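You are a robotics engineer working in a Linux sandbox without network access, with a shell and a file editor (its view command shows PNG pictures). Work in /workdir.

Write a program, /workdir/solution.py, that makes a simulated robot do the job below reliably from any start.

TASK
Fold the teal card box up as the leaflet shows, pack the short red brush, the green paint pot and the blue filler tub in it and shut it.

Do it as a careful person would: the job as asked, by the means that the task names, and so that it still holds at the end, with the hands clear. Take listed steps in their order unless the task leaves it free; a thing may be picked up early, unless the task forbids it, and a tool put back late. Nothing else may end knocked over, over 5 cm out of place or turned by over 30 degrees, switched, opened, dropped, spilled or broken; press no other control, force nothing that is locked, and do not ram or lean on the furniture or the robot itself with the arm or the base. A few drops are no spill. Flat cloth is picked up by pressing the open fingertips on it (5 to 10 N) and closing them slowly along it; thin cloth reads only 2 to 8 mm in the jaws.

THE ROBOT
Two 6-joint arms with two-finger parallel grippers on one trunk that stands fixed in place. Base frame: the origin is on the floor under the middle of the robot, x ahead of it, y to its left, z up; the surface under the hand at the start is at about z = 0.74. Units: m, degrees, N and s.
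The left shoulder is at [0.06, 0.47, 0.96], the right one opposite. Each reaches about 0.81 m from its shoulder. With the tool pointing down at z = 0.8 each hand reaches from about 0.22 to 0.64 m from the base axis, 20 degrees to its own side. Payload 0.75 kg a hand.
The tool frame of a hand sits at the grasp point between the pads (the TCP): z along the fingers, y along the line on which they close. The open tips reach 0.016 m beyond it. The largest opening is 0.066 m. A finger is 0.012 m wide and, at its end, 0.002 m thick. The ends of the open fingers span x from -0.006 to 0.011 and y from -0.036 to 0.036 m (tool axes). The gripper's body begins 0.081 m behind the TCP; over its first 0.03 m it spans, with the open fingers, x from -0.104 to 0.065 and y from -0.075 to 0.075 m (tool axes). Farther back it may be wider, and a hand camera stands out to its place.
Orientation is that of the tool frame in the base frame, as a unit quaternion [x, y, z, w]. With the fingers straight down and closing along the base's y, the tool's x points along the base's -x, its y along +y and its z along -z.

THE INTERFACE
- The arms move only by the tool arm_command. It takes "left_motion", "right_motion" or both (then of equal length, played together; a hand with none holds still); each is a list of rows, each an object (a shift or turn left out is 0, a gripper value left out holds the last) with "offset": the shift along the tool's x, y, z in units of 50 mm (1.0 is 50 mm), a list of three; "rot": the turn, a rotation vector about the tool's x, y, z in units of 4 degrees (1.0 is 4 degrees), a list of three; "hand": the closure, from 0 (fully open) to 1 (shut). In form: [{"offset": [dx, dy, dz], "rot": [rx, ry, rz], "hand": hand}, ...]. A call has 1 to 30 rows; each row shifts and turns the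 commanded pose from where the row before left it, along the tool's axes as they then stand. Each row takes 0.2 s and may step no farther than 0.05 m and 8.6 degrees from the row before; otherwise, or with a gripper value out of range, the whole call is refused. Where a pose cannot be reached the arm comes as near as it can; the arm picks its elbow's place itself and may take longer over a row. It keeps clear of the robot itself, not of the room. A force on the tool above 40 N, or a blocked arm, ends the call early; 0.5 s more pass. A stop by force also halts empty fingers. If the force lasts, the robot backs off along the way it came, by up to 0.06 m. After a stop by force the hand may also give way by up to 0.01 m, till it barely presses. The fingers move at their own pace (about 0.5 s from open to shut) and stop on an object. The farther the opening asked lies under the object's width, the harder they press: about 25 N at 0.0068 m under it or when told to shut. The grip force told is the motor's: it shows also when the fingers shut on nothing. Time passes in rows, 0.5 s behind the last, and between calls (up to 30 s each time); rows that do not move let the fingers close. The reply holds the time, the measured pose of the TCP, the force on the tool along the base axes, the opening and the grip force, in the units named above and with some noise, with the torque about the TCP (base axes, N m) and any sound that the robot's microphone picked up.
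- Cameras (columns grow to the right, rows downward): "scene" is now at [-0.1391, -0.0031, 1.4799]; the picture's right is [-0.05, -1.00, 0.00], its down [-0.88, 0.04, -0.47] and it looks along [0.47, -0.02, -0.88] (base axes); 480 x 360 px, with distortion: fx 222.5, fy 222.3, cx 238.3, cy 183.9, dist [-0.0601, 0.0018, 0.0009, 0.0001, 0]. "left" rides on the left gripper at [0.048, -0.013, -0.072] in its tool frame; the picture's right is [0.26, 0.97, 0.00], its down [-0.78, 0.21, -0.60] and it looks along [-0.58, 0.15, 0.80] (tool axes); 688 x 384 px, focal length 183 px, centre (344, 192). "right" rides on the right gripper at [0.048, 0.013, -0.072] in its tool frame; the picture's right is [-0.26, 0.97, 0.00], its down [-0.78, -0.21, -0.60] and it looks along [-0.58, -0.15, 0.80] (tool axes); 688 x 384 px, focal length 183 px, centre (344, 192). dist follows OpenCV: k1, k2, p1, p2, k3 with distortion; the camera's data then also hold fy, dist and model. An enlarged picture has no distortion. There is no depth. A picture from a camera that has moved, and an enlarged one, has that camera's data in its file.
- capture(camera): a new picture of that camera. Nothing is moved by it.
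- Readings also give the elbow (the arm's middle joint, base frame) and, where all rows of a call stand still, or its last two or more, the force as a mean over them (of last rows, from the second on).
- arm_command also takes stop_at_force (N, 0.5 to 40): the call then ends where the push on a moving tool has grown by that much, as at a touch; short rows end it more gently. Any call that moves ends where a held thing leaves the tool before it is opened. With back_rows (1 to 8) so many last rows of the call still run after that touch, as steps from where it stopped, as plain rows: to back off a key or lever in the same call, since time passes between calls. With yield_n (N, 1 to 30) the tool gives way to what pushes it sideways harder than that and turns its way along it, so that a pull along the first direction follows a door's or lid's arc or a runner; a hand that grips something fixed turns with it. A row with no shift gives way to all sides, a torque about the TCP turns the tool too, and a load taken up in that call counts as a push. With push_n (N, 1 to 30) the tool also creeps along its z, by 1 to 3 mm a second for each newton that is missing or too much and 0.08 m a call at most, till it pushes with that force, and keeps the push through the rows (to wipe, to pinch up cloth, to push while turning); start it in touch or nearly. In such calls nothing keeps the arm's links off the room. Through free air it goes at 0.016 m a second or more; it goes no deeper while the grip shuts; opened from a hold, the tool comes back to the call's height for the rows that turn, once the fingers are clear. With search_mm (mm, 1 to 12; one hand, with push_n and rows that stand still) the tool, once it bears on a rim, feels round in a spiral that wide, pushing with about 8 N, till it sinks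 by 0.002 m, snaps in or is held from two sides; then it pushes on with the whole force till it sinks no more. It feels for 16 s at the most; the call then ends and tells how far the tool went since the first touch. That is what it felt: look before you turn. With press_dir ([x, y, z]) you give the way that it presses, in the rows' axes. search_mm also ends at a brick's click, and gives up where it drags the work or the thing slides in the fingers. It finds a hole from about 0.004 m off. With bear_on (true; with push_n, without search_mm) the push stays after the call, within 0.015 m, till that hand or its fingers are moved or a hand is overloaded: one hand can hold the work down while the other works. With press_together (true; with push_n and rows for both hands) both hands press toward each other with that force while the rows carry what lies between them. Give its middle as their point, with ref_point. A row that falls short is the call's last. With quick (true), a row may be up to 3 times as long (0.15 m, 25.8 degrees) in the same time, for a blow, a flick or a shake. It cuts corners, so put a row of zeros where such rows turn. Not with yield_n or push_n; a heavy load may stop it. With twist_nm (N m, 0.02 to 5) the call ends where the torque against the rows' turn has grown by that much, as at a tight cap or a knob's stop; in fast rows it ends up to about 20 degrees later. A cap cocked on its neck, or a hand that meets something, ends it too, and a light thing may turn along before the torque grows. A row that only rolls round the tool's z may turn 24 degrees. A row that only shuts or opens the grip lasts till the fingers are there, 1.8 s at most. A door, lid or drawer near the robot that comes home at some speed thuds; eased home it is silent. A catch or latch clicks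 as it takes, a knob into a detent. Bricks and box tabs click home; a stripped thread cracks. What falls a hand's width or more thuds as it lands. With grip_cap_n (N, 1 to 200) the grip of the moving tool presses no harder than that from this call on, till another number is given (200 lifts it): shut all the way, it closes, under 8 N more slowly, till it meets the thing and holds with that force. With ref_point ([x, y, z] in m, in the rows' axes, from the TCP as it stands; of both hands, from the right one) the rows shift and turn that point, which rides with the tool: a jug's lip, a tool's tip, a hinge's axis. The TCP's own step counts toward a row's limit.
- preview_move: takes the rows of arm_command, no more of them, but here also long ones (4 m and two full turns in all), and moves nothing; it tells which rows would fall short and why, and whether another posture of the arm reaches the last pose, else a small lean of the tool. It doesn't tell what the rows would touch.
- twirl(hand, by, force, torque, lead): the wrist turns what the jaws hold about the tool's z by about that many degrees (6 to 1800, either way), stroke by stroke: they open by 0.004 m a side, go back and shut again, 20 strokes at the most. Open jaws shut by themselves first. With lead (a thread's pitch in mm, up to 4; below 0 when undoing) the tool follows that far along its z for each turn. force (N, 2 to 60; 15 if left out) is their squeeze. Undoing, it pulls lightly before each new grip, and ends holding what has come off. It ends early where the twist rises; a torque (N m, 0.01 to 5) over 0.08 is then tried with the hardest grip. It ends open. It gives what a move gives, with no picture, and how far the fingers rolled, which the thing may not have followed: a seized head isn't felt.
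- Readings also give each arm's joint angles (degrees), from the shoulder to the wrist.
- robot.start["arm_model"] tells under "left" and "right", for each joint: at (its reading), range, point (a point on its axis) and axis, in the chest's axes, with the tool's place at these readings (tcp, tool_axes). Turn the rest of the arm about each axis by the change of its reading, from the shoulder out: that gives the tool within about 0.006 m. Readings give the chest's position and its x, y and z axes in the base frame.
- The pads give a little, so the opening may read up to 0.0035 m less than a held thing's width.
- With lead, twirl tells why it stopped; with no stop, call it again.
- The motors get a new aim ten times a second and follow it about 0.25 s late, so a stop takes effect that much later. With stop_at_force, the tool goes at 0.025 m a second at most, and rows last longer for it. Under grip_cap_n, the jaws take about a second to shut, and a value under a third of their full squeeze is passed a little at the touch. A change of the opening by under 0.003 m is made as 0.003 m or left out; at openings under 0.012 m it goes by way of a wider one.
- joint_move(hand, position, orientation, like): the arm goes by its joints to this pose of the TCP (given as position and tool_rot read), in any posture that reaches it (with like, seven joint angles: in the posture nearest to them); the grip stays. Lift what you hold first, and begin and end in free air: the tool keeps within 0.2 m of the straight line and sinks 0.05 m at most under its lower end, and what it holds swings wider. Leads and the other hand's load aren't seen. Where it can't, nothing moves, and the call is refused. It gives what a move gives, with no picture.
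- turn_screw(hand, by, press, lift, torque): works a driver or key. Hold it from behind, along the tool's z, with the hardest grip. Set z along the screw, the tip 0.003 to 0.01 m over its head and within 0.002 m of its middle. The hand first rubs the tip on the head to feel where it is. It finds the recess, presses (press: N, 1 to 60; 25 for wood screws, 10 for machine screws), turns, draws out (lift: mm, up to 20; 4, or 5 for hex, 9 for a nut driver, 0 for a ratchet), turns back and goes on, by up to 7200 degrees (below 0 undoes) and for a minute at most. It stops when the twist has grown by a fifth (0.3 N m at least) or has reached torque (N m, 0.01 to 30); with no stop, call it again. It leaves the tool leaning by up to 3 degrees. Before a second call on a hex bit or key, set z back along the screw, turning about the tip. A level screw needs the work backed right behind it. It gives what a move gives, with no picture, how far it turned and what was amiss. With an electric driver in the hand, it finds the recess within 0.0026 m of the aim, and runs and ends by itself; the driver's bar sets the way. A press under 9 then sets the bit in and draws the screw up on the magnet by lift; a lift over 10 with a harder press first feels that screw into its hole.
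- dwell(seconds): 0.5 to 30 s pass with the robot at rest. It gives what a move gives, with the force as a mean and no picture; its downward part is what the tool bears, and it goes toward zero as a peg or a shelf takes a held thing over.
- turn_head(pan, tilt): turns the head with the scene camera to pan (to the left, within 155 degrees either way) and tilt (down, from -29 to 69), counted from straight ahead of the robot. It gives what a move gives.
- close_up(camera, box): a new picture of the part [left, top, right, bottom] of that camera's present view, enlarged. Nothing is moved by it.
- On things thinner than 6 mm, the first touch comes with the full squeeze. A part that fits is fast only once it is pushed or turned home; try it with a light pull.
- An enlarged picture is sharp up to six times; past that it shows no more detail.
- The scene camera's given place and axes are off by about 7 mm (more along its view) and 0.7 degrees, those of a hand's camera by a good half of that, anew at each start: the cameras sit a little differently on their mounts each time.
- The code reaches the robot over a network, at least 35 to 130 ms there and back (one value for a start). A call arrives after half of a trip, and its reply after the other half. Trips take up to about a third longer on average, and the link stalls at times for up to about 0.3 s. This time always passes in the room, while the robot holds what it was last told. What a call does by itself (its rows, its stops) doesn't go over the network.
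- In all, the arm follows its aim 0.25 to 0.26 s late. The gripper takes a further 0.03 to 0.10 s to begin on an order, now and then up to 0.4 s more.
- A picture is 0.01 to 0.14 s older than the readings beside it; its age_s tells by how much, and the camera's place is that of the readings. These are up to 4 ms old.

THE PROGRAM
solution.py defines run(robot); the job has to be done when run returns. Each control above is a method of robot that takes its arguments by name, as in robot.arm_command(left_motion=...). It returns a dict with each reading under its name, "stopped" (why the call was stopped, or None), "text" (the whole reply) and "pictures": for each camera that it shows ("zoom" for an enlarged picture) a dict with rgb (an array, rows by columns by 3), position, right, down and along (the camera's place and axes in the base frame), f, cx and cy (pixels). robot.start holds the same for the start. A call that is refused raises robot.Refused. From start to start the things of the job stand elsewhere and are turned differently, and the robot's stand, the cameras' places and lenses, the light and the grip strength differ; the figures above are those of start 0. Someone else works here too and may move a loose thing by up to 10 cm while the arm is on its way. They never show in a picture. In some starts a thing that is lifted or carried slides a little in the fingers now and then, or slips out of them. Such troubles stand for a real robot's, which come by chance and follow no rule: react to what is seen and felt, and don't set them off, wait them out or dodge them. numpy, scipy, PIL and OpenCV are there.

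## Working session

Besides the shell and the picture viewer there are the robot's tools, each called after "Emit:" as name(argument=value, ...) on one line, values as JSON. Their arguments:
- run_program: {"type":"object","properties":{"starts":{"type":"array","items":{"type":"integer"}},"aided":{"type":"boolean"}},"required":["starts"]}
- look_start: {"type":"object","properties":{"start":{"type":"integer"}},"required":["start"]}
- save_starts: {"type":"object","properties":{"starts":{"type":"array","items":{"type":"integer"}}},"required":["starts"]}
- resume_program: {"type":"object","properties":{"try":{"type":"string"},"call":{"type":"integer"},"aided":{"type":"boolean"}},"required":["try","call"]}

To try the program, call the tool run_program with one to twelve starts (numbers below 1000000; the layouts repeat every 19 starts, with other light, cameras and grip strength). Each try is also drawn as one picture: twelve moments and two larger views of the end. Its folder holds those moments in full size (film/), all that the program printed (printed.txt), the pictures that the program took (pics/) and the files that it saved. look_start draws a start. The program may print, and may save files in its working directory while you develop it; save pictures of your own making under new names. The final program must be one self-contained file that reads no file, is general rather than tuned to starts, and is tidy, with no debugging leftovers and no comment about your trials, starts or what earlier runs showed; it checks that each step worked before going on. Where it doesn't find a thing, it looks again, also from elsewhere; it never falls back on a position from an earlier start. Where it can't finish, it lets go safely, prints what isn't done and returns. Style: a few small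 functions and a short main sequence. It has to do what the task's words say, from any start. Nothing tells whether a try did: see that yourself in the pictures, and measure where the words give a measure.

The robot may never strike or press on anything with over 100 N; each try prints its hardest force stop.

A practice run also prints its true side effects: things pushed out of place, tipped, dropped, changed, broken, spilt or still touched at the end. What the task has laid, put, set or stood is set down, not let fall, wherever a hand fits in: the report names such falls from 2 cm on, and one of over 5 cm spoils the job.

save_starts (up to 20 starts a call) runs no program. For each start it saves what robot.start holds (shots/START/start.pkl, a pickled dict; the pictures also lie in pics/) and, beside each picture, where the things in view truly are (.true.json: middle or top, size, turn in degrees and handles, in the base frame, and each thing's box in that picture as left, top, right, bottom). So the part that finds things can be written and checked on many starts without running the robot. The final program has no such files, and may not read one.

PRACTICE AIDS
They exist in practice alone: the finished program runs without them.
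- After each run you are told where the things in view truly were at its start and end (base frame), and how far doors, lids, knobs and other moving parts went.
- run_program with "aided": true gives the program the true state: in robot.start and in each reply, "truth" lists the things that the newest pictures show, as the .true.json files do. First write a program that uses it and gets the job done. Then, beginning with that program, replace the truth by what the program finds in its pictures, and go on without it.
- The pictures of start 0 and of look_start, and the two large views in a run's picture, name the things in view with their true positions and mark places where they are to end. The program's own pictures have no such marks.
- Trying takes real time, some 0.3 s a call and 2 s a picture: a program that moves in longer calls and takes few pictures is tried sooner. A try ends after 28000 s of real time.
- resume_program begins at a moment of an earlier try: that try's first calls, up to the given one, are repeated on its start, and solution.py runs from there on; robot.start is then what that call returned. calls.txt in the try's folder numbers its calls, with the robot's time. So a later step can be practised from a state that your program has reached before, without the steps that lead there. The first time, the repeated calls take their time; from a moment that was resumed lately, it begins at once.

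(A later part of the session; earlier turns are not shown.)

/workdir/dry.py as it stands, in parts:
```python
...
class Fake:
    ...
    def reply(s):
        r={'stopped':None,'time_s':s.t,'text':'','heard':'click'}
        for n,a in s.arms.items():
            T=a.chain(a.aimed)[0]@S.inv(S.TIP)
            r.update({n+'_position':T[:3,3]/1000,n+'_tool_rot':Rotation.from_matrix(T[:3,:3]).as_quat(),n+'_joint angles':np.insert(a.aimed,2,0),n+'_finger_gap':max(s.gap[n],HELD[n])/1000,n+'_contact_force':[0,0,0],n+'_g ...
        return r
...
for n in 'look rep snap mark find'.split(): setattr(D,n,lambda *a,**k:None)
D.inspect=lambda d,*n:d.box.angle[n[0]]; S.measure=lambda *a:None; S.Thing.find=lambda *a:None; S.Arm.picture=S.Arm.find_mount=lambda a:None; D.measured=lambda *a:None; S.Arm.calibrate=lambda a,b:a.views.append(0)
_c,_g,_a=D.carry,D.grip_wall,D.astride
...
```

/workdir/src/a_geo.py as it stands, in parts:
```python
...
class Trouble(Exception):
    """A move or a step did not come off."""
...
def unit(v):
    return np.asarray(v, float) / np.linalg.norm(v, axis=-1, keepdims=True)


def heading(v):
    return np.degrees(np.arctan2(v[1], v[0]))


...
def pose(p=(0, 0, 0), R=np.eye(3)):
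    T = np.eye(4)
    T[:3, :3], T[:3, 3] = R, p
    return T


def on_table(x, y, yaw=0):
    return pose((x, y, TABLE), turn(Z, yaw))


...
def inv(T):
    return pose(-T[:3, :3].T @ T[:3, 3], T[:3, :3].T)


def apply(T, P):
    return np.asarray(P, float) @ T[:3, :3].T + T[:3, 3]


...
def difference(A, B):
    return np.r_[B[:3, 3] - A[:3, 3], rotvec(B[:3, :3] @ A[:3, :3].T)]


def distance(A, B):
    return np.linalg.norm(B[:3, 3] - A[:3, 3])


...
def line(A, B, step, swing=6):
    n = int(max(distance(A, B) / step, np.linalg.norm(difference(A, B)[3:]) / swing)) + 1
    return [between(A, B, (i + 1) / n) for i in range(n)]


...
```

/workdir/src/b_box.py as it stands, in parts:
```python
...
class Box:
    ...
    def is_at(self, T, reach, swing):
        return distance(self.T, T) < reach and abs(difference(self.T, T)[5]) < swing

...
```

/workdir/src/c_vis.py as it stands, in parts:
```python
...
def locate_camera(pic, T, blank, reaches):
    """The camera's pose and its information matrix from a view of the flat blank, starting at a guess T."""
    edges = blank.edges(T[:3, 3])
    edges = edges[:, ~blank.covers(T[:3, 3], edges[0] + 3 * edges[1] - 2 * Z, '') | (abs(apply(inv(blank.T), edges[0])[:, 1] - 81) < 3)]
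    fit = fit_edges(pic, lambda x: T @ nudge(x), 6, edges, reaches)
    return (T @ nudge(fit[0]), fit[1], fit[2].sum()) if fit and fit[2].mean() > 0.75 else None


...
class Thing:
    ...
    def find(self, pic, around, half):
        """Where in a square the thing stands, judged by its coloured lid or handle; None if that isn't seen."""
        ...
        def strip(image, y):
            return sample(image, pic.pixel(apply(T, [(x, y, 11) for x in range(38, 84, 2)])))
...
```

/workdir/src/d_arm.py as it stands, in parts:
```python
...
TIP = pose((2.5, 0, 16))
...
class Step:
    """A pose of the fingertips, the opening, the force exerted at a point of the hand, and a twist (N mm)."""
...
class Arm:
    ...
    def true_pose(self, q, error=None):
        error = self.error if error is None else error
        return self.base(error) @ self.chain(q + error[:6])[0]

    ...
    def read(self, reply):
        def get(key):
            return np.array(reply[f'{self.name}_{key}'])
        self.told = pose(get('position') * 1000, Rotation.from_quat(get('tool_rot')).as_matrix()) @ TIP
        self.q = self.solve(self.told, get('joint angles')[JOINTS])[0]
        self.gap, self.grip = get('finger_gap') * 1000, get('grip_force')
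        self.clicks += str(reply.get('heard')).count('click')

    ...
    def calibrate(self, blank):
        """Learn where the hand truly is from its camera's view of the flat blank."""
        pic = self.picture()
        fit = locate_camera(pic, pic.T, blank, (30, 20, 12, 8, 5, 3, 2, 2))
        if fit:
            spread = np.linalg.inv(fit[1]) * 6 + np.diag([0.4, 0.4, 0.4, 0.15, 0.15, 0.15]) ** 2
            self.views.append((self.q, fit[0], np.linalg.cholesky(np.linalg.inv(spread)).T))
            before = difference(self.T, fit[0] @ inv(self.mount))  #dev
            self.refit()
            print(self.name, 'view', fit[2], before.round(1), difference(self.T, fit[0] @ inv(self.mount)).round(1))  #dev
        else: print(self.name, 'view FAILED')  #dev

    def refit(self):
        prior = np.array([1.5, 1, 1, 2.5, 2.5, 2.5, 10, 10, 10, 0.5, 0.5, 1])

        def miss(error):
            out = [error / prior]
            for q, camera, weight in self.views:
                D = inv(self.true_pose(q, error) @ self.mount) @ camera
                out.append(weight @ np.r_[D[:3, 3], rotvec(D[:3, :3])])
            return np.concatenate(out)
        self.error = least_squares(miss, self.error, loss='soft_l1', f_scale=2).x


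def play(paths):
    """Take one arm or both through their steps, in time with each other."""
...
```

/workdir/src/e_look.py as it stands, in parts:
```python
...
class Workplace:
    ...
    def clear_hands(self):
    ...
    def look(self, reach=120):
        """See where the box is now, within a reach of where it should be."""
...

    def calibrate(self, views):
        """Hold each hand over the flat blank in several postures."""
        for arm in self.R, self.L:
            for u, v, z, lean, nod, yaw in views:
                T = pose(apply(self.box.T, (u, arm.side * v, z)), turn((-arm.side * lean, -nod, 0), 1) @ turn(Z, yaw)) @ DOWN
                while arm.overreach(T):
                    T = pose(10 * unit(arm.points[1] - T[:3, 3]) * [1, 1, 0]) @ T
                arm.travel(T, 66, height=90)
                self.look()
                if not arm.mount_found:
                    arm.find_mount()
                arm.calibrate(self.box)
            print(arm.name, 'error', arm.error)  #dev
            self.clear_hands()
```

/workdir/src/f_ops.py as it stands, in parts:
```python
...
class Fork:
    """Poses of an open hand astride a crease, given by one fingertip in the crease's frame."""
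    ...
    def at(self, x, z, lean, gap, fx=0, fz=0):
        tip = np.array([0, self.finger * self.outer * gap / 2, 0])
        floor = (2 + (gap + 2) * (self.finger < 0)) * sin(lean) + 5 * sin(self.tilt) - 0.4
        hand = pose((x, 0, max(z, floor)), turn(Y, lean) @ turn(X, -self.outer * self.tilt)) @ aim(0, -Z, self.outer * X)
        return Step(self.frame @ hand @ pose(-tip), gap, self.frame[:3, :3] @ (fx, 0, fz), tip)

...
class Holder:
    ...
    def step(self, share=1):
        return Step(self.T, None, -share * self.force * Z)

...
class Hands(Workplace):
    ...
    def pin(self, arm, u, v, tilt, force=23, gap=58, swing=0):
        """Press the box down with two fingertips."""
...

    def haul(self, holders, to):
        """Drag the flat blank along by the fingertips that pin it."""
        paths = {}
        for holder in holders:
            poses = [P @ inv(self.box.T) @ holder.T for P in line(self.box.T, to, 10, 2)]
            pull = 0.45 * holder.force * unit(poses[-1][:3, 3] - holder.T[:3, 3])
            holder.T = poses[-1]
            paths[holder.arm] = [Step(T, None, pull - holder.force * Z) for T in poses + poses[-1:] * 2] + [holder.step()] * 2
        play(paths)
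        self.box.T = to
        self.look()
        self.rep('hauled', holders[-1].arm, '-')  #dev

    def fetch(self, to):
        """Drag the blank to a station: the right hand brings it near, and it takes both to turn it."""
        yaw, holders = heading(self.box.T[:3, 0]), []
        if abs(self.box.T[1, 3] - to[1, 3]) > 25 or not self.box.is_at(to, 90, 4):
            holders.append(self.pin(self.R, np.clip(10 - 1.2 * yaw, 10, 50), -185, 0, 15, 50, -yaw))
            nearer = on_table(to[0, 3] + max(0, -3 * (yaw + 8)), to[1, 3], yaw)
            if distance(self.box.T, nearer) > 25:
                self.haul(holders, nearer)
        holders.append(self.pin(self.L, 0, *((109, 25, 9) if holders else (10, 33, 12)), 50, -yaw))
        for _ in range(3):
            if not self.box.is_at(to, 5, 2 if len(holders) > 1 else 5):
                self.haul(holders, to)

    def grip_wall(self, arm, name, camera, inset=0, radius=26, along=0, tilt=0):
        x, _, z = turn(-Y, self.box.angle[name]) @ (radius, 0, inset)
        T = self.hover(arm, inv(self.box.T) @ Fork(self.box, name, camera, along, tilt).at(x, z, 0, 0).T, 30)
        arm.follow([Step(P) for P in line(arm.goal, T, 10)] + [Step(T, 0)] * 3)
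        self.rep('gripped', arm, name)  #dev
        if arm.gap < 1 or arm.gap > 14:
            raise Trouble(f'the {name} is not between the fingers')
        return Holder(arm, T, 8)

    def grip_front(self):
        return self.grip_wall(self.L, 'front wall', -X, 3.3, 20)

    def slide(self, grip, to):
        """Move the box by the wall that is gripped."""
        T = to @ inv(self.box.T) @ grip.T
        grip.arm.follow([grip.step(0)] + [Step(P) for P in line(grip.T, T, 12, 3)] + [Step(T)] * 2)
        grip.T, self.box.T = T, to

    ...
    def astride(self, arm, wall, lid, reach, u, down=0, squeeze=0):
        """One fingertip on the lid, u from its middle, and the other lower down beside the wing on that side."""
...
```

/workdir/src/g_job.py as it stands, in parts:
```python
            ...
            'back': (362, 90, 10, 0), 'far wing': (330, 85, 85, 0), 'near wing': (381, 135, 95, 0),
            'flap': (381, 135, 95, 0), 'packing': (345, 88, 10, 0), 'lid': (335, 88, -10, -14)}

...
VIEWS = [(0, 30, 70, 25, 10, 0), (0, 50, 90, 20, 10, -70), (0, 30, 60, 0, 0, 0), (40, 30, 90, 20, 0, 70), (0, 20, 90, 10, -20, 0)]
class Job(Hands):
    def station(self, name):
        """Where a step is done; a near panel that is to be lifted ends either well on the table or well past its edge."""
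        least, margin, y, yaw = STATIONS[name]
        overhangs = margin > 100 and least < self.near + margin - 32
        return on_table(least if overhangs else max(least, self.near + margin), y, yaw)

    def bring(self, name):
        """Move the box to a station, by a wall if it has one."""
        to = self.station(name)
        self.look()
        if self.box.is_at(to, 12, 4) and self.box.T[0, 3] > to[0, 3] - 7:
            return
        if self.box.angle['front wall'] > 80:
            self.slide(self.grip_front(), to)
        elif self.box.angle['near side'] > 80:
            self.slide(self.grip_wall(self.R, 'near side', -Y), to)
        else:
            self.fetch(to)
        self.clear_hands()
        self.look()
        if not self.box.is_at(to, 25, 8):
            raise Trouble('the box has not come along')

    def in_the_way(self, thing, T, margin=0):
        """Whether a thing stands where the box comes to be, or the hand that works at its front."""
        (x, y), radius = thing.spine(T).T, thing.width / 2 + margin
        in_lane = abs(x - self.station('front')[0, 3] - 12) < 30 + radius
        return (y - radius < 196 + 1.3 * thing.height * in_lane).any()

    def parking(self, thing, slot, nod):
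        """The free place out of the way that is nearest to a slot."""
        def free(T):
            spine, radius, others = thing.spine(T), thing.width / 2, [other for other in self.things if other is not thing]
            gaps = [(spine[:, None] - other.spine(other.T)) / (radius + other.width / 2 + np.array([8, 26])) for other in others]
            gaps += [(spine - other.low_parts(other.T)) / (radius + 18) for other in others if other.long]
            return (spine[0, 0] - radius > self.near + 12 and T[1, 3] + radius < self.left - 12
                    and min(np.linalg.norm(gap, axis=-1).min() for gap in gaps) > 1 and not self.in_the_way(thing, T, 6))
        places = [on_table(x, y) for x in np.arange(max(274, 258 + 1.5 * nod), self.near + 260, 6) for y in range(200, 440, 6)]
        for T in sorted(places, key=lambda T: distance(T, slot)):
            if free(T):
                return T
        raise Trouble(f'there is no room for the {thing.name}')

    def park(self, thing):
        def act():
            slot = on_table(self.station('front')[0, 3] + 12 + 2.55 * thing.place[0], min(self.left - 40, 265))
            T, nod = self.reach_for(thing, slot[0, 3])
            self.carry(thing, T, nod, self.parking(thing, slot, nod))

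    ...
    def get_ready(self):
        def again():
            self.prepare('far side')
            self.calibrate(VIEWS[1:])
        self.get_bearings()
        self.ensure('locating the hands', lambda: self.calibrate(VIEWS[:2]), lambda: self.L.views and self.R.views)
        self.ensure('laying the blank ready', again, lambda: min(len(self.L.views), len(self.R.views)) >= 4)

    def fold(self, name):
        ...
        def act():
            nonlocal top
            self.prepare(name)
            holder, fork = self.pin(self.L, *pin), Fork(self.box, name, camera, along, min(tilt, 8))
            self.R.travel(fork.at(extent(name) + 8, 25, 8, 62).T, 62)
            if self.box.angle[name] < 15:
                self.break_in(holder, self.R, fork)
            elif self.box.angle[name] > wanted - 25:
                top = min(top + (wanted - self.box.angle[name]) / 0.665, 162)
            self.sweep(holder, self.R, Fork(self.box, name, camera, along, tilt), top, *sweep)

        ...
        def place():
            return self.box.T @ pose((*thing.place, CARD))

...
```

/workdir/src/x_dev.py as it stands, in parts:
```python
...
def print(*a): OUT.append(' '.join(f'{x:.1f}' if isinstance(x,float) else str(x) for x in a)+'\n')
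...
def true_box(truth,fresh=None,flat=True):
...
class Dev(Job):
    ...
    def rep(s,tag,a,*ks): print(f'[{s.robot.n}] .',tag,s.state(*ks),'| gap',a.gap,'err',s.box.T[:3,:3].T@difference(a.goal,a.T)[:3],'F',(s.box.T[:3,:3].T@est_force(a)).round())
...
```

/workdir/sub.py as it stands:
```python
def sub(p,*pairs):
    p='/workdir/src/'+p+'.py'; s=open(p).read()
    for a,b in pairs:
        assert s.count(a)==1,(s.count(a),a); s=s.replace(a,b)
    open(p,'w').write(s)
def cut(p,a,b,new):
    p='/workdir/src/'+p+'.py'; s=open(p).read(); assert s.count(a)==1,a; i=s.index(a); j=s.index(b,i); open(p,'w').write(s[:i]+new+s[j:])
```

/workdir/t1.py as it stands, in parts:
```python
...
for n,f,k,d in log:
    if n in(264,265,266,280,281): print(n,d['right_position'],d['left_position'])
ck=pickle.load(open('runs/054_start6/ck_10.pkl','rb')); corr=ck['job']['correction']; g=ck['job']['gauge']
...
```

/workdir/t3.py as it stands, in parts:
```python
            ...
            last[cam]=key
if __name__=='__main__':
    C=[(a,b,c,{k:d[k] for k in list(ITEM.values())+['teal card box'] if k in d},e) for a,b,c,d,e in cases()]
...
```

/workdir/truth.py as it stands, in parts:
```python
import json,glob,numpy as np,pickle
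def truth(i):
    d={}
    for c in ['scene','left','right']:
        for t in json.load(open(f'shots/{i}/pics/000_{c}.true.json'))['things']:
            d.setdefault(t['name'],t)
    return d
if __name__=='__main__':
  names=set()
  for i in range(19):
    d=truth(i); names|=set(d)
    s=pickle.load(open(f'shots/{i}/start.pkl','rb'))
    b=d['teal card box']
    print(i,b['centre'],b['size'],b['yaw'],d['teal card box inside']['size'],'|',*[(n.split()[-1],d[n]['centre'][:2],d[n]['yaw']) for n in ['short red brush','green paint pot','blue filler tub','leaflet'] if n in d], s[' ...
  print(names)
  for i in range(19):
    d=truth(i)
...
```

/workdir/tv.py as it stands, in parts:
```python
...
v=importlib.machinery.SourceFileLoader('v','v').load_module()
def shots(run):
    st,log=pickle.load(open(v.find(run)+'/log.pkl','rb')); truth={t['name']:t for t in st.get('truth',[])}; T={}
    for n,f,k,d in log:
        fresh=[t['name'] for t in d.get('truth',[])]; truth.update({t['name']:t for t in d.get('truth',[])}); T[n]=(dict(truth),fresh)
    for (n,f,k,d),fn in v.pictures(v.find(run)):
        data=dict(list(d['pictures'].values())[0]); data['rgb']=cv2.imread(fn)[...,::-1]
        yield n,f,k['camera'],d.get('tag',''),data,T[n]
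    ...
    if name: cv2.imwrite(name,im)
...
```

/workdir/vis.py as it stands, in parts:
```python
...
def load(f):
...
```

```bash
cd /workdir && cat > t8.py <<'E'
exec(open('tv.py').read())
def log(r): return pickle.load(open(v.find(r)+'/log.pkl','rb'))[1]
def show(r,a,b):
    print('##',r); truth={}
    for n,f,k,d in log(r):
        truth.update({t['name']:t for t in d.get('truth',[])})
        if a<=n<=b and 'left_position' in d:
            B=true_box(truth,None); s=f"{n} {f[:5]} {[len(x) for y,x in k.items() if 'motion' in y]} box {B.T[:2,3].round()} {heading(B.T[:3,0]):.0f}"
            for h in 'left','right':
                T=pose(np.array(d[h+'_position'])*1000,Rotation.from_quat(d[h+'_tool_rot']).as_matrix())@TIP
                if T[2,3]<790: s+=f" | {h[0]} {T[:3,3].round()} inbox {(inv(B.T)@T)[:2,3].round()} F {np.round(d[h+'_contact_force'])}"
            print(s.replace('. ',' ').replace('.]',']'))
if __name__=='__main__':
    show('060_start60',48,59); show('060_start78',58,60); show('060_start77',101,107); show('060_start62',175,180)
E
python3 t8.py
```

```text
## 060_start60
48 arm_c [12] box [ 482 -206] -28 | r [ 441 -390  742] inbox [  49 -182] F [ 6  0 23]
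49 arm_c [19] box [ 454 -113] -36 | r [ 390 -256  742] inbox [  32 -154] F [-0 -2 18]
51 arm_c [16] box [444 -84] -29 | r [ 390 -256  742] inbox [  36 -176] F [-1 -2 19]
53 arm_c [12] box [444 -84] -29 | l [499   7 751] inbox [  4 106] F [-8  6 12] | r [ 390 -256  742] inbox [  36 -176] F [-1 -2 20]
54 arm_c [16, 16] box [432 -77] -25 | l [395  47 749] inbox [-86  97] F [ 3 -2  5] | r [ 389 -241  742] inbox [  31 -167] F [ 1  5 19]
57 arm_c [13, 13] box [422 -78] -20 | l [304  32 747] inbox [-149   62] F [ 5 -6  3] | r [ 391 -238  742] inbox [  27 -161] F [-1  3 18]
59 arm_c [10, 10] box [418 -79] -20 | l [265  22 744] inbox [-177   43] F [-0  5  4] | r [ 386 -238  743] inbox [  25 -160] F [11  4  9]
## 060_start78
58 arm_c [12] box [ 371 -213] 4 | r [ 396 -401  743] inbox [  12 -189] F [ 0 -1 21]
59 arm_c [21] box [ 362 -171] 2 | r [ 379 -339  743] inbox [  11 -169] F [1 2 2]
60 arm_c [7] box [ 362 -171] 2 | r [ 378 -340  788] inbox [  10 -169] F [-1 -1 -5]
## 060_start77
101 arm_c [12] box [335 -64] -7 | l [319 -72 751] inbox [-14 -10] F [-0  2 26]
102 arm_c [16] box [335 -64] -7 | l [319 -72 751] inbox [-14 -10] F [ 0  1 27] | r [ 433 -139  769] inbox [107 -62] F [-2 -1  3]
103 arm_c [1] box [335 -64] -7 | l [319 -72 751] inbox [-14 -10] F [-1  2 27] | r [ 433 -139  766] inbox [107 -61] F [-1 -1  2]
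104 arm_c [17, 17] box [335 -64] -7 | l [320 -72 751] inbox [-14  -9] F [-11   1  24] | r [ 425 -139  744] inbox [ 99 -62] F [25  2 -2]
105 arm_c [7, 7] box [334 -65] -7 | l [320 -72 751] inbox [-13  -9] F [-10  -2  25] | r [ 423 -139  758] inbox [ 97 -62] F [24  1 -5]
106 arm_c [18, 18] box [335 -65] -7 | l [321 -72 752] inbox [-13  -9] F [ 2 -3  1] | r [ 413 -140  763] inbox [ 87 -64] F [-5 -6  1]
107 arm_c [7, 7] box [335 -65] -7 | l [324 -47 786] inbox [-13  16] F [  6 -10  -6]
## 060_start62
175 arm_c [5, 5] box [407 -82] -11 | l [451 -34 757] inbox [34 55] F [ 8 -7 26] | r [304 -59 772] inbox [-106    3] F [ 3  5 -5]
177 arm_c [1] box [407 -82] -11 | l [451 -34 757] inbox [34 55] F [ 8 -8 27] | r [308 -58 776] inbox [-102    5] F [-0  0 -5]
178 arm_c [17, 17] box [407 -82] -11 | l [450 -35 758] inbox [33 54] F [ 24 -14  28] | r [367 -92 756] inbox [-38 -17] F [-1 -4  0]
179 arm_c [7, 7] box [407 -82] -11 | l [450 -34 759] inbox [33 55] F [-6  6  2] | r [370 -89 759] inbox [-35 -14] F [2 2 2]
180 arm_c [7, 7] box [407 -82] -11
```

```bash
cd /workdir && grep "view\|mount\|error" runs/060_start62/out.txt | cut -c1-170; grep "touch\|\] \. up\|under\|top\|pinned\|^== " runs/060_start62/out.txt | sed -n '/== 3/,/== 5/p;/== 9/,$p' | cut -c1-150 | head -48
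```

```text
right mount [ 0.7  1.9 -1.4] [-0.9 -1.9  1.2  0.7 -0.3  0.2  0.3  0.1]
right view 59 [ 69.7   4.8 -40.9   9.9  12.6  11. ] [ 41.3   3.9 -33.1   6.5   8.6   9.1]
right view 243 [-50.7  28.3  15.9   0.5  -6.2   3.3] [-5.9  3.6 -4.3 -1.1 -2.   0.1]
right error [ -0.7   1.5  -0.4  10.3  -0.4 -13.5 -13.3  -2.6  -0.2  -1.3  -0.4   0. ]
left mount [ 0.9  0.2 -0.6] [ 0.5 -0.2 -0.4  0.9  0.7 -2.1 -0.9  0.5]
left view 258 [-22.    9.5  -2.9   2.4  -4.6  -3. ] [-0.   0.1 -0.1 -0.  -0.1 -0. ]
left view 221 [ 0.6  2.2 -0.7 -0.3 -0.4  0.1] [ 0.2  0.7  0.1 -0.2 -0.   0.1]
left error [  1.5   0.    0.   -5.1   0.8  -0.4 -19.    8.5  -2.2  -0.1  -0.1   0. ]
right view 300 [ 0.4  6.4  3.5 -1.6 -3.5 -1.4] [-2.1  0.5 -0.1 -0.2 -0.8 -0.2]
right view 150 [ 7.4 -5.8  1.2 -2.1 -4.4 -1.7] [ 0.4 -0.8  0.5 -0.2 -0.6 -0.2]
right view 208 [-5.2 -5.2 -4.7 -1.2 -0.2 -0.6] [-3.1 -4.6 -2.8 -0.7 -0.2 -0.5]
right view 242 [ 2.3 -2.4 -1.4 -0.1  0.5 -0.8] [ 0.9 -1.  -0.2  0.1  0.3 -0.4]
right error [ 3.1  0.5 -1.9 -2.3  0.6  1.8 -7.2 -8.5 -9.4 -1.7 -0.6  0. ]
left view 325 [ 3.3  1.6  1.  -0.2  0.1  0.1] [ 1.8  1.  -0.2 -0.1  0.2 -0. ]
left view 185 [-0.7 -0.9 -0.1  0.2  0.4 -0.1] [ 0.  -0.8 -0.1  0.3  0.2 -0. ]
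left view 198 [ 1.9 -1.2  0.4  0.1  0.2 -0.2] [ 1.5 -0.9 -0.1  0.1  0.2 -0.1]
left view 283 [ 0.4 -0.1  0.4  0.1  0.2  0.1] [ 0.3 -0.   0.3  0.1  0.2  0.1]
left error [  1.7   0.2   0.3  -4.8   0.1  -0.1 -14.1  11.5   1.8   0.3  -0.3   0. ]
== 3 folding the far side up t 176.0
[112] . pinned box [324.9 -85.1   0.5] [  0.1   0.  -11.2]  | gap 50.2 err [-1.6 -3.2  0.6] F [  0.   3. -17.]
[115] . pinned box [324.9 -85.1  -0.3] [ -0.1   0.  -11.1]  | gap 50.0 err [ 1.1 -3.1  2. ] F [-5.  5. -3.]
[127] . pinned box [337.7 -81.7   0. ] [ 0.1 -0.1 -6.6]  | gap 58.1 err [-2.5 -2.6  1.6] F [ -1.   3. -20.]
[130] . touch box [337.1 -82.   -0. ] [ 0.2  0.  -7.1] fS=2 | gap 64.7 err [ 0.8 -1.5  2.2] F [-17.   0.  -1.]
[131] . up 57 [10.8 14. ] box [340.9 -81.4   0. ] [-0.2  0.  -6.8] fS=2 | gap 62.0 err [-31.9  13.8   1.2] F [-3.  4. -3.]
[135] . touch box [343.2 -80.6  -0.1] [ 0.1  0.2 -7.1] fS=5 | gap 64.9 err [-0.5 -1.5  2.9] F [-18.   0.  -3.]
[136] . up 26 [42.4 18.9] box [343.2 -80.5  -0. ] [ 0.1  0.1 -7.1] fS=25 | gap 64.6 err [-1.9 -1.2  5.1] F [-17.   1.  -5.]
[141] . under box [342.8 -80.8   0. ] [ 0.1  0.1 -7.3] fS=16 | gap 60.6 err [4.6 1.4 8. ] F [-9.  2. -3.]
[143] . top 128/143 box [342.5 -80.8   0.1] [ 0.1  0.1 -7.5] fS=138 | gap 24.8 err [0.7 0.7 7.6] F [-0.  5. -6.]
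[144] . top 132 box [342.5 -80.8   0.1] [ 0.1  0.1 -7.5] fS=142 | gap 24.2 err [ 5.1  2.3 10.7] F [  2.   8. -15.]
[145] . top 136 box [342.5 -80.8   0.2] [ 0.1  0.1 -7.5] fS=146 | gap 23.9 err [ 6.7  2.4 14.3] F [  2.   8. -17.]
[146] . top 140 box [342.5 -80.7   0.1] [ 0.   0.1 -7.5] fS=149 | gap 23.5 err [ 6.8  2.4 16.3] F [  6.  13. -23.]
== 4 folding the near side up t 273.0
[158] . pinned box [342.  -82.1   0.1] [ 0.1  0.  -7.4]  | gap 50.2 err [-1.3 -3.9  1.8] F [  0.   1. -13.]
[170] . pinned box [407.5 -82.1   0.1] [  0.1   0.  -10.8]  | gap 58.1 err [ 0.  -1.8  1.9] F [  1.  -0. -21.]
[173] . touch box [407.3 -82.1   0.1] [  0.1   0.1 -10.8] nS=0 | gap 61.8 err [ 55.6 -12.7   7.2] F [  3.   8. -15.]
[174] . up 127 [-19.1  27.3] box [407.3 -82.1   0.1] [  0.1   0.1 -10.8] nS=0 | gap 61.8 err [61.5 -8.8 15.3] F [  1.   4. -12.]
[178] . touch box [407.2 -82.1   0.1] [  0.1   0.1 -10.8] nS=0 | gap 61.8 err [ 62.9 -17.1   7.5] F [  3.   8. -12.]
STOPPED 179 stopped in row 3 (left hand): the force on the tool passed its limit at 40 N (the readings are from after the stop); the commanded pose is
TEXT 179 stopped in row 3 (left hand): the force on the tool passed its limit at 40 N (the readings are from after the stop); the commanded pose is no
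folding the near side up: a move fell short: stopped in row 3 (left hand): the force on the tool passed its limit at 40 N (the readings are from after
[189] . pinned box [406.6 -81.6   0.3] [  0.1   0.1 -10.7]  | gap 49.6 err [0.1 1.5 1.6] F [ -0.  -0. -16.]
[192] . pinned box [406.6 -81.7  -0.1] [ -0.    0.  -10.7]  | gap 50.2 err [-1.6 -3.   1.8] F [  2.  -1. -10.]
[200] . pinned box [410.8 -81.4   0. ] [ 0.1 -0.  -6.1]  | gap 58.0 err [-1.9 -3.5  1.9] F [ -0.   1. -18.]
[203] . touch box [410.9 -81.4   0.1] [ 0.1  0.1 -6.1] nS=0 | gap 64.7 err [ 1.1 -3.9 -3.6] F [ 18.   6. -10.]
[204] . up 12 [44.6  7.9] box [411.1 -81.2  -0. ] [ 0.1 -0.1 -6. ] nS=14 | gap 64.6 err [-0.4 -3.7 -5.8] F [16.  2. -0.]
[209] . under box [411.7 -81.1  -0.1] [ 0.1 -0.1 -5.8] nS=10 | gap 60.5 err [-2.6 -2.7 -1.6] F [10.  1. -2.]
[211] . top 139/143 box [412.1 -81.   -0. ] [ 0.1 -0.  -5.7] nS=138 | gap 25.0 err [3.1 0.  2.7] F [ 2. -1. -7.]
[212] . top 142 box [412.1 -80.9  -0. ] [ 0.1 -0.  -5.7] nS=141 | gap 25.0 err [2.1 1.  3.2] F [ 2. -2. -9.]
== 5 folding the front ears in t 412.4
== 9 folding the far wing up t 656.3
[334] . pinned box [346.3  69.    0.4] [ 0.1  0.  -0. ]  | gap 58.1 err [-3.8 -5.7  1.6] F [ -2.   7. -14.]
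[337] . touch box [346.3  69.    0.3] [ 0.1  0.  -0. ] fW=-0 | gap 62.4 err [-9.9  6.6  4. ] F [-14.  -2.  -2.]
[338] . up 87 [1.6 4.4] box [346.8  69.    0.3] [0.1 0.  0. ] fW=0 | gap 61.7 err [-32.9  14.2  -5.2] F [-4. -1.  6.]
[342] . touch box [346.8  69.1   0.2] [ 0.1 -0.   0. ] fW=0 | gap 62.3 err [-14.5   7.2   4.6] F [-13.  -2.  -6.]
[343] . up 122 [-1.   4.3] box [347.2  69.3  -0. ] [-0.  -0.1  0. ] fW=0 | gap 61.8 err [-35.5  14.9  -5. ] F [-3.  0. -2.]
[347] . touch box [352.5  70.8   0.2] [ 0.1 -0.2 -1.8] fW=0 | gap 64.8 err [ 1.4 -0.6  1.6] F [-26.  -4.   5.]
[348] . up 15 [34.6  7.9] box [355.8  70.4  -0.1] [-0.   0.  -3.4] fW=9 | gap 64.6 err [-1.6 -3.8 -2.9] F [-24.  -1.   2.]
[353] . touch box [372.9  76.9   0.3] [ 0.1 -0.  -4. ] fW=1 | gap 64.9 err [ 2. -3.  2.] F [-28.  -4.   3.]
[354] . up 12 [34.5  5.8] box [376.2  76.7   0.2] [ 0.1 -0.1 -5.9] fW=6 | gap 64.8 err [-1.7 -6.4 -4.7] F [-24.   0.  -2.]
[375] . pinned box [343.5  70.2   0.1] [ 0.  -0.1  0.5]  | gap 58.6 err [-2.5 -2.7  1.3] F [ -1.   3. -19.]
[378] . under box [345.4  69.3   0.2] [ 0.1 -0.1 -0.6] fW=1 | gap 61.4 err [ 8.7 -3.8  2.1] F [-17.  -3.   4.]
[380] . top 118/104 box [347.8  68.1   0.2] [ 0.1 -0.  -1.8] fW=0 | gap 24.1 err [-11.3   2.3  -5.3] F [-1.  0. -3.]
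[381] . top 122 box [347.8  68.1   0.2] [ 0.1 -0.  -1.8] fW=0 | gap 24.1 err [-12.4   4.4  -4.1] F [-1. -0. -1.]
[382] . top 110 box [347.8  68.1   0.2] [ 0.1 -0.  -1.8] fW=0 | gap 24.1 err [-11.2   5.1  -2.9] F [ 1.  2. -3.]
[383] . top 104 box [347.8  68.1   0.2] [ 0.1 -0.  -1.8] fW=0 | gap 24.1 err [-11.3   5.5  -1.2] F [ 3.  3. -4.]
[397] . pinned box [348.2  66.2   0.1] [ 0.1 -0.1 -1.6]  | gap 58.4 err [-3.6 -3.8  1.5] F [ -2.   5. -16.]
```

```bash
cd /workdir && for s in 60 78 77 75; do echo "## $s"; sed -n '/== 16/,$p' runs/060_start$s/out.txt | grep "\] \. \|span" | cut -c1-175 | sed -E 's/\[ *-?[0-9.]+ +-?[0-9.]+ +(-?[0-9.]+) *\] B=/\1 B=/; s/  +/ /g' | head -12; done; grep -h "view" runs/05[089]*/out.txt runs/060*/out.txt | awk '{print $3}' | sort -n | head -20 | tr '\n' ' '
```

```text
## 60
[436] . gripped box [381.2 12.5 -0.1] [-0. -0. -1.] fS=90 | gap 2.0 err [-5.1 0.2 -3.9] F [-7. 8. 8.]
[441] . swung box [378.4 -1.8 -0.2] -15.1 B=91 L=33 FL=86 fW=62 nW=61? | gap 66.0 err [-2.6 1.5 -1.5] F [ 1. 2. -2.]
[447] . lid (1, 38, 18, 1, 11) box [383.3 8. -0.1] -13.3 B=90 L=35 FL=86 fW=115 nW=119 | gap 66.0 err [-4.5 0.7 -0.7] F [-12. -2. -2.]
span 148.3
[449] . lid (4, 64, 36, 2, 0) box [388. 19.4 -0. ] -8.3 B=90 L=64 FL=86 fW=87 nW=86 | gap 66.0 err [-6.7 0. -5.4] F [ 3. 5. -3.]
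[454] . lid (3, 73, 36, 3) box [394.8 30.6 -0.2] -5.7 B=91 L=75 FL=86 fW=87 nW=86? | gap 66.0 err [-1.3 -1.5 -6.7] F [ 3. 5. -4.]
[456] . prongs box [394.9 30.6 -0.2] -5.7 B=90 L=76 FL=108 fW=87 nW=86? | gap 49.8 err [2.2 0.6 1.1] F [-3. 1. 5.]
## 78
[445] . gripped box [353. 26.1 -0.1] [ 0. -0. -0.7] fS=90 | gap 2.0 err [ 0.6 -1.9 -2.4] F [-5. 6. 5.]
[450] . swung box [345.6 10.9 -0.3] -13.8 B=91 L=31 FL=84 fW=63 nW=59? | gap 66.0 err [-3.5 -1.3 2.9] F [-2. -5. 3.]
[456] . lid (1, 38, 18, 1, 11) box [355.5 23.8 -0. ] -17.9 B=90 L=31 FL=84 fW=121 nW=110 | gap 66.0 err [-3.4 -2.2 2.2] F [-14. -8. 5.]
span 151.0
[459] . lid (4, 64, 36, 2, 0) box [372.3 31.4 0. ] -17.2 B=90 L=64 FL=84 fW=87 nW=87 | gap 65.8 err [-0.6 -5.3 0. ] F [-3. -7. 2.]
[464] . lid (3, 73, 36, 3) box [371.9 43.8 -0.3] -15.2 B=91 L=68 FL=84 fW=87 nW=86? | gap 65.6 err [ 1.7 -4.2 1.6] F [ -4. -10. 3.]
[466] . prongs box [371.9 43.9 -0.3] -15.2 B=90 L=69 FL=87 fW=87 nW=86? | gap 50.2 err [ 0.9 0.4 -4.8] F [-8. 4. 9.]
[468] . lid (4, 80, 36, 4) box [377.1 57. -0.4] -13.4 B=91? L=72 FL=120 fW=87 nW=87 | gap 66.0 err [ 7.3 -3.7 8.7] F [-2. -1. -5.]
[470] . lid (4, 90, 36, 4) box [375.6 57.7 -0.3] -13.9 B=91 L=90 FL=90 fW=88 nW=87? | gap 66.0 err [ 1.5 -5.5 0.1] F [ -5. -11. 3.]
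[472] . lid (4, 82, 42, 0) box [375.6 58.1 -0.3] -13.9 B=90 L=90 FL=90 fW=88 nW=87? | gap 65.8 err [-0.9 -3.3 2. ] F [-2. -5. 3.]
## 77
[446] . gripped box [346.7 13.4 -0.1] [ 0. 0. -0.9] fS=89 | gap 2.0 err [-1.1 -1.5 -0.2] F [-0. 1. -2.]
[451] . swung box [335.3 0.3 -0.2] -14.6 B=91 L=32 FL=85 fW=61 nW=61? | gap 66.1 err [-4.3 1. 0.9] F [-1. -4. 2.]
[457] . lid (1, 38, 18, 1, 11) box [338.8 9.5 -0.1] -14.3 B=90 L=33 FL=85 fW=114 nW=117 | gap 66.1 err [-2.1 -0. 2.3] F [-14. -7. 4.]
span 152.6
[460] . lid (4, 64, 36, 2, 0) box [346.1 15.5 -0. ] -11.8 B=91? L=63 FL=85 fW=87 nW=87 | gap 65.8 err [-2.7 -2.7 -3.1] F [-1. -4. 3.]
[465] . lid (3, 73, 36, 3) box [347.7 24.7 -0.3] -9.8 B=91 L=71 FL=85 fW=87 nW=86? | gap 66.1 err [-1.2 -1.7 -1.8] F [-2. -5. 2.]
[467] . prongs box [347.6 24.9 -0.3] -9.8 B=91 L=71 FL=108 fW=87 nW=86? | gap 49.9 err [ 1.1 -1.9 -0.4] F [-6. 5. 9.]
[469] . lid (4, 80, 36, 4) box [347.7 25.8 -0.2] -9.4 B=91 L=80 FL=122 fW=87 nW=86? | gap 66.1 err [ 0.2 -4. -2.1] F [-2. -3. 0.]
[471] . lid (4, 90, 36, 4) box [347.8 25.9 -0.2] -9.4 B=91 L=90 FL=90 fW=88 nW=86? | gap 66.1 err [-0.1 -3.6 -2.1] F [-1. -1. -2.]
[473] . lid (4, 82, 42, 0) box [347.9 26.2 -0.3] -9.4 B=90 L=91 FL=89 fW=88 nW=86? | gap 65.8 err [-1.5 -1.5 -0.6] F [-1. -2. 2.]
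## 75
[412] . gripped box [334.1 9.3 -0.1] [-0.1 0. -0.1] fS=89 | gap 2.0 err [-0.7 -3.3 3.5] F [ 2. -2. -9.]
[417] . swung box [326. -9. -0.3] -13.4 B=91 L=36 FL=86 fW=60 nW=61? | gap 65.9 err [-0.7 1.9 1.4] F [-1. -1. 0.]
[423] . lid (1, 38, 18, 1, 11) box [330.8 -0.6 -0.1] -15.1 B=90 L=36 FL=86 fW=117 nW=115 | gap 65.9 err [-2.1 0.4 -0.7] F [-13. -6. 4.]
span 150.7
[425] . lid (4, 64, 36, 2, 0) box [332. 10.4 -0. ] -13.6 B=91? L=63 FL=86 fW=87 nW=88 | gap 65.9 err [ 2.1 -0.1 -3.2] F [ 1. 5. -3.]
[430] . lid (3, 73, 36, 3) box [332.2 20.1 -0.3] -12. B=91 L=72 FL=86 fW=87 nW=88? | gap 65.9 err [ 1.6 -0.3 -0.5] F [-1. -2. 0.]
[432] . prongs box [332.1 20.1 -0.3] -12. B=90 L=72 FL=104 fW=87 nW=88? | gap 49.9 err [2.4 0.4 0.8] F [ 2. -4. -3.]
[434] . lid (4, 80, 36, 4) box [332.2 20.5 -0.3] -11.8 B=90 L=81 FL=115 fW=87 nW=88? | gap 65.9 err [ 2.2 -2.9 -2.7] F [-0. 1. -3.]
[436] . lid (4, 90, 36, 4) box [332.4 21. -0.3] -11.6 B=91 L=92 FL=89 fW=88 nW=88? | gap 65.9 err [ 2.4 -1.5 -2.7] F [-1. -2. -2.]
[438] . lid (4, 82, 42, 0) box [332.4 21.6 -0.3] -11.6 B=90 L=92 FL=89 fW=88 nW=88? | gap 65.9 err [1.8 3. 1.9] F [-1. -2. 2.]
FAILED blank 59 82 106 131 134 134 134 135 135 137 138 138 139 140 143 145 146 147 
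```

```bash
cd /workdir && python3 - <<'E'
import re,glob,numpy as np
B=[];A=[]
for f in sorted(glob.glob('runs/05[089]*/out.txt')+glob.glob('runs/060*/out.txt')):
    for l in open(f):
        m=re.match(r'(\w+) view (\d+) \[(.*)\] \[(.*)\]',l)
        if m:
            b,a=(np.array(m[i].split(),float) for i in (3,4)); A.append((np.linalg.norm(a[:3]).round(1),np.linalg.norm(a[3:]).round(1),int(m[2]),f[5:-8],m[1])); B.append((np.linalg.norm(b[:3]).round(1),np.linalg.norm(b[3:]).round(1),int(m[2]),f[5:-8]))
        elif 'FAILED' in l: print(f,l.strip())
print([tuple(map(str,x)) for x in sorted(A)[-9:]]); print(np.percentile([a[0] for a in A],[50,90])); print([tuple(map(str,x)) for x in sorted(B)[-7:]]); print([tuple(map(str,x)) for x in sorted(A,key=lambda a:a[2])[:4]])
E
cat > t9.py <<'E'
exec(open('tv.py').read())
class F: start=pickle.load(open('shots/3/start.pkl','rb'))
j=Job(F); j.box.angle.update({'far side':90,'near side':90})
def w(a,T): return round(np.linalg.norm(T[:3,3]-216*T[:3,2]-a.points[1]))
for x in 335,388:
  for y in -10,-30,-50,-70:
    o=[]
    j.box.T=on_table(x,y,-14); o+=['Lgrip',w(j.L,Fork(j.box,'far side',-Y,46,-30).at(0,30,0,0).T),'Lready',w(j.L,j.astride(j.L,90,31,100,54).T),w(j.L,pose((0,-5,60))@j.astride(j.L,90,31,100,54).T),'Lsq',w(j.L,j.astride(j.L,90,38,100,18).T),'Rswing',w(j.R,j.astride(j.R,30,0,190,52).T)]
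    j.box.T=on_table(x+20,y+30,-10); o+=['R64',w(j.R,j.astride(j.R,90,64,100,36).T)]
    j.box.T=on_table(x+30,y+55,-8); o+=['R90',w(j.R,j.astride(j.R,90,90,100,42).T)]
    print(x,y,*o)
E
python3 t9.py
```

```text
runs/060_start77/out.txt left view FAILED
[('2.6', '0.6', '199', '060_start75', 'left'), ('2.7', '0.7', '228', '060_start60', 'right'), ('4.3', '0.3', '306', '058_start1', 'left'), ('4.3', '1.1', '310', '050_start0', 'left'), ('6.2', '0.9', '208', '060_start62', 'right'), ('8.1', '2.3', '243', '060_start62', 'right'), ('9.8', '2.7', '106', '050_start0', 'left'), ('53.1', '14.1', '59', '060_start62', 'right'), ('87.5', '18.5', '82', '060_start60', 'right')]
[0.8  1.82]
[('17.8', '3.0', '179', '060_start78'), ('23.9', '4.2', '250', '060_start66'), ('24.1', '6.0', '258', '060_start62'), ('58.9', '7.0', '228', '060_start60'), ('60.2', '7.0', '243', '060_start62'), ('71.5', '18.7', '82', '060_start60'), ('81.0', '19.4', '59', '060_start62')]
[('53.1', '14.1', '59', '060_start62', 'right'), ('87.5', '18.5', '82', '060_start60', 'right'), ('9.8', '2.7', '106', '050_start0', 'left'), ('0.4', '0.1', '131', '059_start17', 'right')]
335 -10 Lgrip 530 Lready 499 521 Lsq 503 Rswing 328 R64 549 R90 592
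335 -30 Lgrip 543 Lready 517 539 Lsq 522 Rswing 329 R64 536 R90 579
335 -50 Lgrip 557 Lready 536 557 Lsq 540 Rswing 331 R64 524 R90 566
335 -70 Lgrip 571 Lready 555 575 Lsq 558 Rswing 334 R64 512 R90 554
388 -10 Lgrip 570 Lready 518 539 Lsq 525 Rswing 381 R64 591 R90 633
388 -30 Lgrip 583 Lready 536 557 Lsq 543 Rswing 382 R64 579 R90 620
388 -50 Lgrip 596 Lready 554 574 Lsq 560 Rswing 384 R64 568 R90 609
388 -70 Lgrip 609 Lready 572 592 Lsq 578 Rswing 386 R64 557 R90 597
```

```bash
cd /workdir && cat > e.py <<'E'
from sub import *
sub('c_vis',('if fit and fit[2].mean() > 0.75 else None','if fit and fit[2].mean() > 0.75 and fit[2].sum() > 115 else None'))
sub('d_arm',('''            print(self.name, 'view', fit[2], before.round(1), difference(self.T, fit[0] @ inv(self.mount)).round(1))  #dev
''','''            print(self.name, 'view', fit[2], before.round(1), difference(self.T, fit[0] @ inv(self.mount)).round(1))  #dev
'''),
('''        self.error = least_squares(miss, self.error, loss='soft_l1', f_scale=2).x
''','''        self.error = least_squares(miss, np.zeros(12), loss='soft_l1', f_scale=2).x
        gaps = [distance(self.true_pose(q) @ self.mount, camera) for q, camera, _ in self.views]
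        if max(gaps, default=0) > 7:
            print('DROPPED view', gaps)  #dev
            del self.views[np.argmax(gaps)]
            self.refit()
'''),
('''    def refit(self):
''','''    def refit(self):
        """Fit the joints' errors and the base's to the views, leaving out those that disagree with the rest."""
'''))
sub('e_look',('''    def calibrate(self, views):
        """Hold each hand over the flat blank in several postures."""
        for arm in self.R, self.L:
            for u, v, z, lean, nod, yaw in views:
''','''    def recentre(self):
        """Shift the frame of the head's camera onto the robot's, by what both arms make of the difference."""
        shift = pose((*-(self.L.error[6:8] + self.R.error[6:8]) / 2, 0))
        self.correction = self.correction @ inv(self.wide.T) @ shift @ self.wide.T
        self.wide.T, self.box.T = shift @ self.wide.T, shift @ self.box.T
        self.near, self.left = self.near + shift[0, 3], self.left + shift[1, 3]
        self.gauge = self.gauge if self.gauge is None else self.gauge @ inv(shift)  #dev
        print('recentred', shift[:2, 3], 'edges', self.near, self.left, self.gauge is None or apply(self.gauge, (370, 0, 740)) - (370, 0, 740))  #dev
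        for arm in self.L, self.R:
            arm.views = [(q, shift @ camera, weight) for q, camera, weight in arm.views]
            arm.refit()

    def calibrate(self, views, enough):
        """Hold each hand over the flat blank in several postures, until it has enough good views."""
        for arm in self.R, self.L:
            for u, v, z, lean, nod, yaw in views:
'''),('''                arm.calibrate(self.box)
            print(arm.name, 'error', arm.error)  #dev
            self.clear_hands()
''','''                arm.calibrate(self.box)
                if len(arm.views) >= enough:
                    break
            print(arm.name, 'error', arm.error)  #dev
            self.clear_hands()
        self.recentre()
'''))
cut('f_ops','    def haul(self, holders, to):','    def grip_wall(','''    def haul(self, holders, to):
        """Drag the flat blank along by the fingertips that pin it; returns how far it has lagged behind any of them."""
        paths = {}
        for holder in holders:
            poses = [P @ inv(self.box.T) @ holder.T for P in line(self.box.T, to, 10, 2)]
            pull = 0.45 * holder.force * unit(poses[-1][:3, 3] - holder.T[:3, 3])
            holder.T = poses[-1]
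            paths[holder.arm] = [Step(T, None, pull - holder.force * Z) for T in poses + poses[-1:] * 2] + [holder.step()] * 2
        play(paths)
        self.box.T = to
        self.look()
        self.rep('hauled', holders[-1].arm, '-')  #dev
        return max(distance(holder.T, self.box.T @ inv(to) @ holder.T) for holder in holders)

    def fetch(self, to):
        """Drag the blank to a station: the right hand brings it near, and it takes both to turn it."""
        yaw, holders, lag = heading(self.box.T[:3, 0]), [], 0
        if abs(self.box.T[1, 3] - to[1, 3]) > 25 or not self.box.is_at(to, 90, 4):
            spots = (np.clip(10 - 1.2 * yaw, 10, 50), -185), (50, -150), (55, -110)
            spot = max(spots, key=lambda spot: min(apply(self.box.T, (*spot, 0))[0], 285))
            holders.append(self.pin(self.R, *spot, 0, 12, 50, -yaw))
            nearer = on_table(to[0, 3] + max(0, -3 * (yaw + 8)), to[1, 3], yaw)
            if distance(self.box.T, nearer) > 25 and self.haul(holders, nearer) > 50:
                return
        holders.append(self.pin(self.L, 0, *((109, 25, 15) if holders else (10, 33, 14)), 50, -heading(self.box.T[:3, 0])))
        for _ in range(3):
            if lag < 35 and not self.box.is_at(to, 5, 2 if len(holders) > 1 else 5):
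                lag += self.haul(holders, to)

''')
cut('g_job','    def bring(self, name):','    def in_the_way(','''    def bring(self, name):
        """Move the box to a station, by a wall if it has one."""
        to = self.station(name)
        for reach, swing in (12, 4), (16, 6), (20, 7), (25, 8), (25, 8):
            self.look()
            if self.box.is_at(to, reach, swing) and self.box.T[0, 3] > to[0, 3] - 0.6 * reach:
                return
            if self.box.angle['front wall'] > 80:
                self.slide(self.grip_front(), to)
            elif self.box.angle['near side'] > 80:
                self.slide(self.grip_wall(self.R, 'near side', -Y), to)
            else:
                self.fetch(to)
            self.clear_hands()
        raise Trouble('the box has not come along')

''')
sub('g_job',("'lid': (335, 88, -10, -14)","'lid': (335, 72, -42, -14)"),
("slot = on_table(self.station('front')[0, 3] + 12 + 2.55 * thing.place[0], min(self.left - 40, 265))","slot = on_table(max(367, self.near + 135) + 2.55 * thing.place[0], min(self.left - 40, 265))"),
("self.calibrate(VIEWS[1:])","self.calibrate(VIEWS[1:] + VIEWS[:1], 6)"),
("lambda: self.calibrate(VIEWS[:2]), lambda","lambda: self.calibrate(VIEWS, 2), lambda"),
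("if self.box.angle[name] < 15:","if self.box.angle[name] < 30:"))
E
python3 e.py && sed -i "s/S.Arm.calibrate=lambda a,b:a.views.append(0)/S.Arm.calibrate=lambda a,b:a.views.append(0); D.recentre=lambda d:None/" dry.py && ./mk 99 && (./dry.py 3 > /tmp/d3 & ./dry.py 5 > /tmp/d5; wait; ./dry.py 9 -c > /tmp/d9 & ./dry.py 1 -c > /tmp/d1; wait; cat /tmp/d3 /tmp/d5 /tmp/d9 /tmp/d1 | cut -c1-150)
```

```text
##### 3
== 4 folding the near side up t 199.1
  !! left break_in:969 platform=16 q [ 45.  53.  70.  39.  41. -77.]
  !! right go:591/sweep:992 platform=18 q [ 63.  34. 101.  -8.  35. -16.]
  !! left sweep:993 platform=17 q [ 45.  53.  70.  39.  41. -77.]
== 10 folding the near wing up t 550.5
  !! left break_in:969 platform=17 q [ 55.  64.  47.  24.  45. -49.]
  !! right go:591/sweep:992 platform=18 q [ 54.  22. 126.  -5.  21. -32.]
  !! left sweep:993 platform=18 q [ 55.  64.  47.  24.  45. -49.]
 time 884
##### 5
== 4 folding the near side up t 224.0
  !! left break_in:969 platform=17 q [ 45.  53.  70.  39.  41. -77.]
  !! right go:591/sweep:992 platform=18 q [ 63.  34. 101.  -8.  35. -16.]
  !! left sweep:993 platform=17 q [ 45.  53.  70.  39.  41. -77.]
 time 925
##### 9
edges 231.0 299.0
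   carry red brush [339. 183.] -23.0 nod 0.0 -> [364. 260.]
   carry green pot [348.  70.] 20.0 nod 0.0 -> [274. 260.]
   carry blue tub [343.  -7.] 0.0 nod 15.8 -> [461.6 260. ]
== 4 folding the near side up t 225.2
  !! left break_in:969 platform=17 q [ 45.  53.  70.  39.  41. -76.]
  !! right go:591/sweep:992 platform=18 q [ 63.  34. 101.  -8.  35. -16.]
  !! left sweep:993 platform=17 q [ 45.  53.  70.  39.  41. -76.]
   carry red brush [364. 260.] 0.0 nod 0.0 -> [345. -32.]
   carry blue tub [461.6 260. ] 0.0 nod 16.3 -> [381.  26.]
   carry green pot [274. 260.] 0.0 nod 0.0 -> [309.  26.]
 time 926
##### 1
edges 246.0 299.0
   carry green pot [549. -44.] -60.0 nod 38 -> [429. 260.]
  !! left go:591/carry:1207/carry:87 thing=5blue tub q [ 44.  69.  38.  17.  37. -27.]
  !! left carry:1208/carry:87 thing=5blue tub q [ 44.  69.  38.  17.  37. -27.]
  !! left go:591/carry:1212/carry:87 J5=12 q [ 41.  21. 127. -87.  24. 121.]
   carry red brush [428.  90.] 43.0 nod 9.6 -> [340. 260.]
   carry blue tub [458. -15.] -20.0 nod 18.6 -> [483.8 260. ]
== 4 folding the near side up t 231.7
  !! left break_in:969 platform=17 q [ 45.  53.  70.  39.  41. -76.]
  !! right go:591/sweep:992 platform=18 q [ 63.  34. 101.  -8.  35. -16.]
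  !! left sweep:993 platform=17 q [ 45.  53.  70.  39.  41. -76.]
   carry red brush [340. 260.] 0.0 nod 0.0 -> [345. -32.]
   carry blue tub [483.8 260. ] 0.0 nod 20.0 -> [381.  26.]
   carry green pot [429. 260.] 0.0 nod 9.8 -> [309.  26.]
 time 933
```

```bash
cd /workdir && cat > e.py <<'E'
from sub import *
sub('g_job',('''        places = [on_table(x, y) for x in np.arange(max(274, 258 + 1.5 * nod), self.near + 260, 6) for y in range(200, 440, 6)]
        for T in sorted(places, key=lambda T: distance(T, slot)):
''','''        places = [on_table(x, y) for x in np.arange(max(274, 258 + 1.5 * nod), self.near + 300, 6) for y in range(200, 440, 6)]
        for T in sorted(places, key=lambda T: (T[0, 3] > self.near + 260, distance(T, slot))):
'''))
E
python3 e.py && ./mk 99 && cp -r src old/src_061
```

```text
(no output)
```

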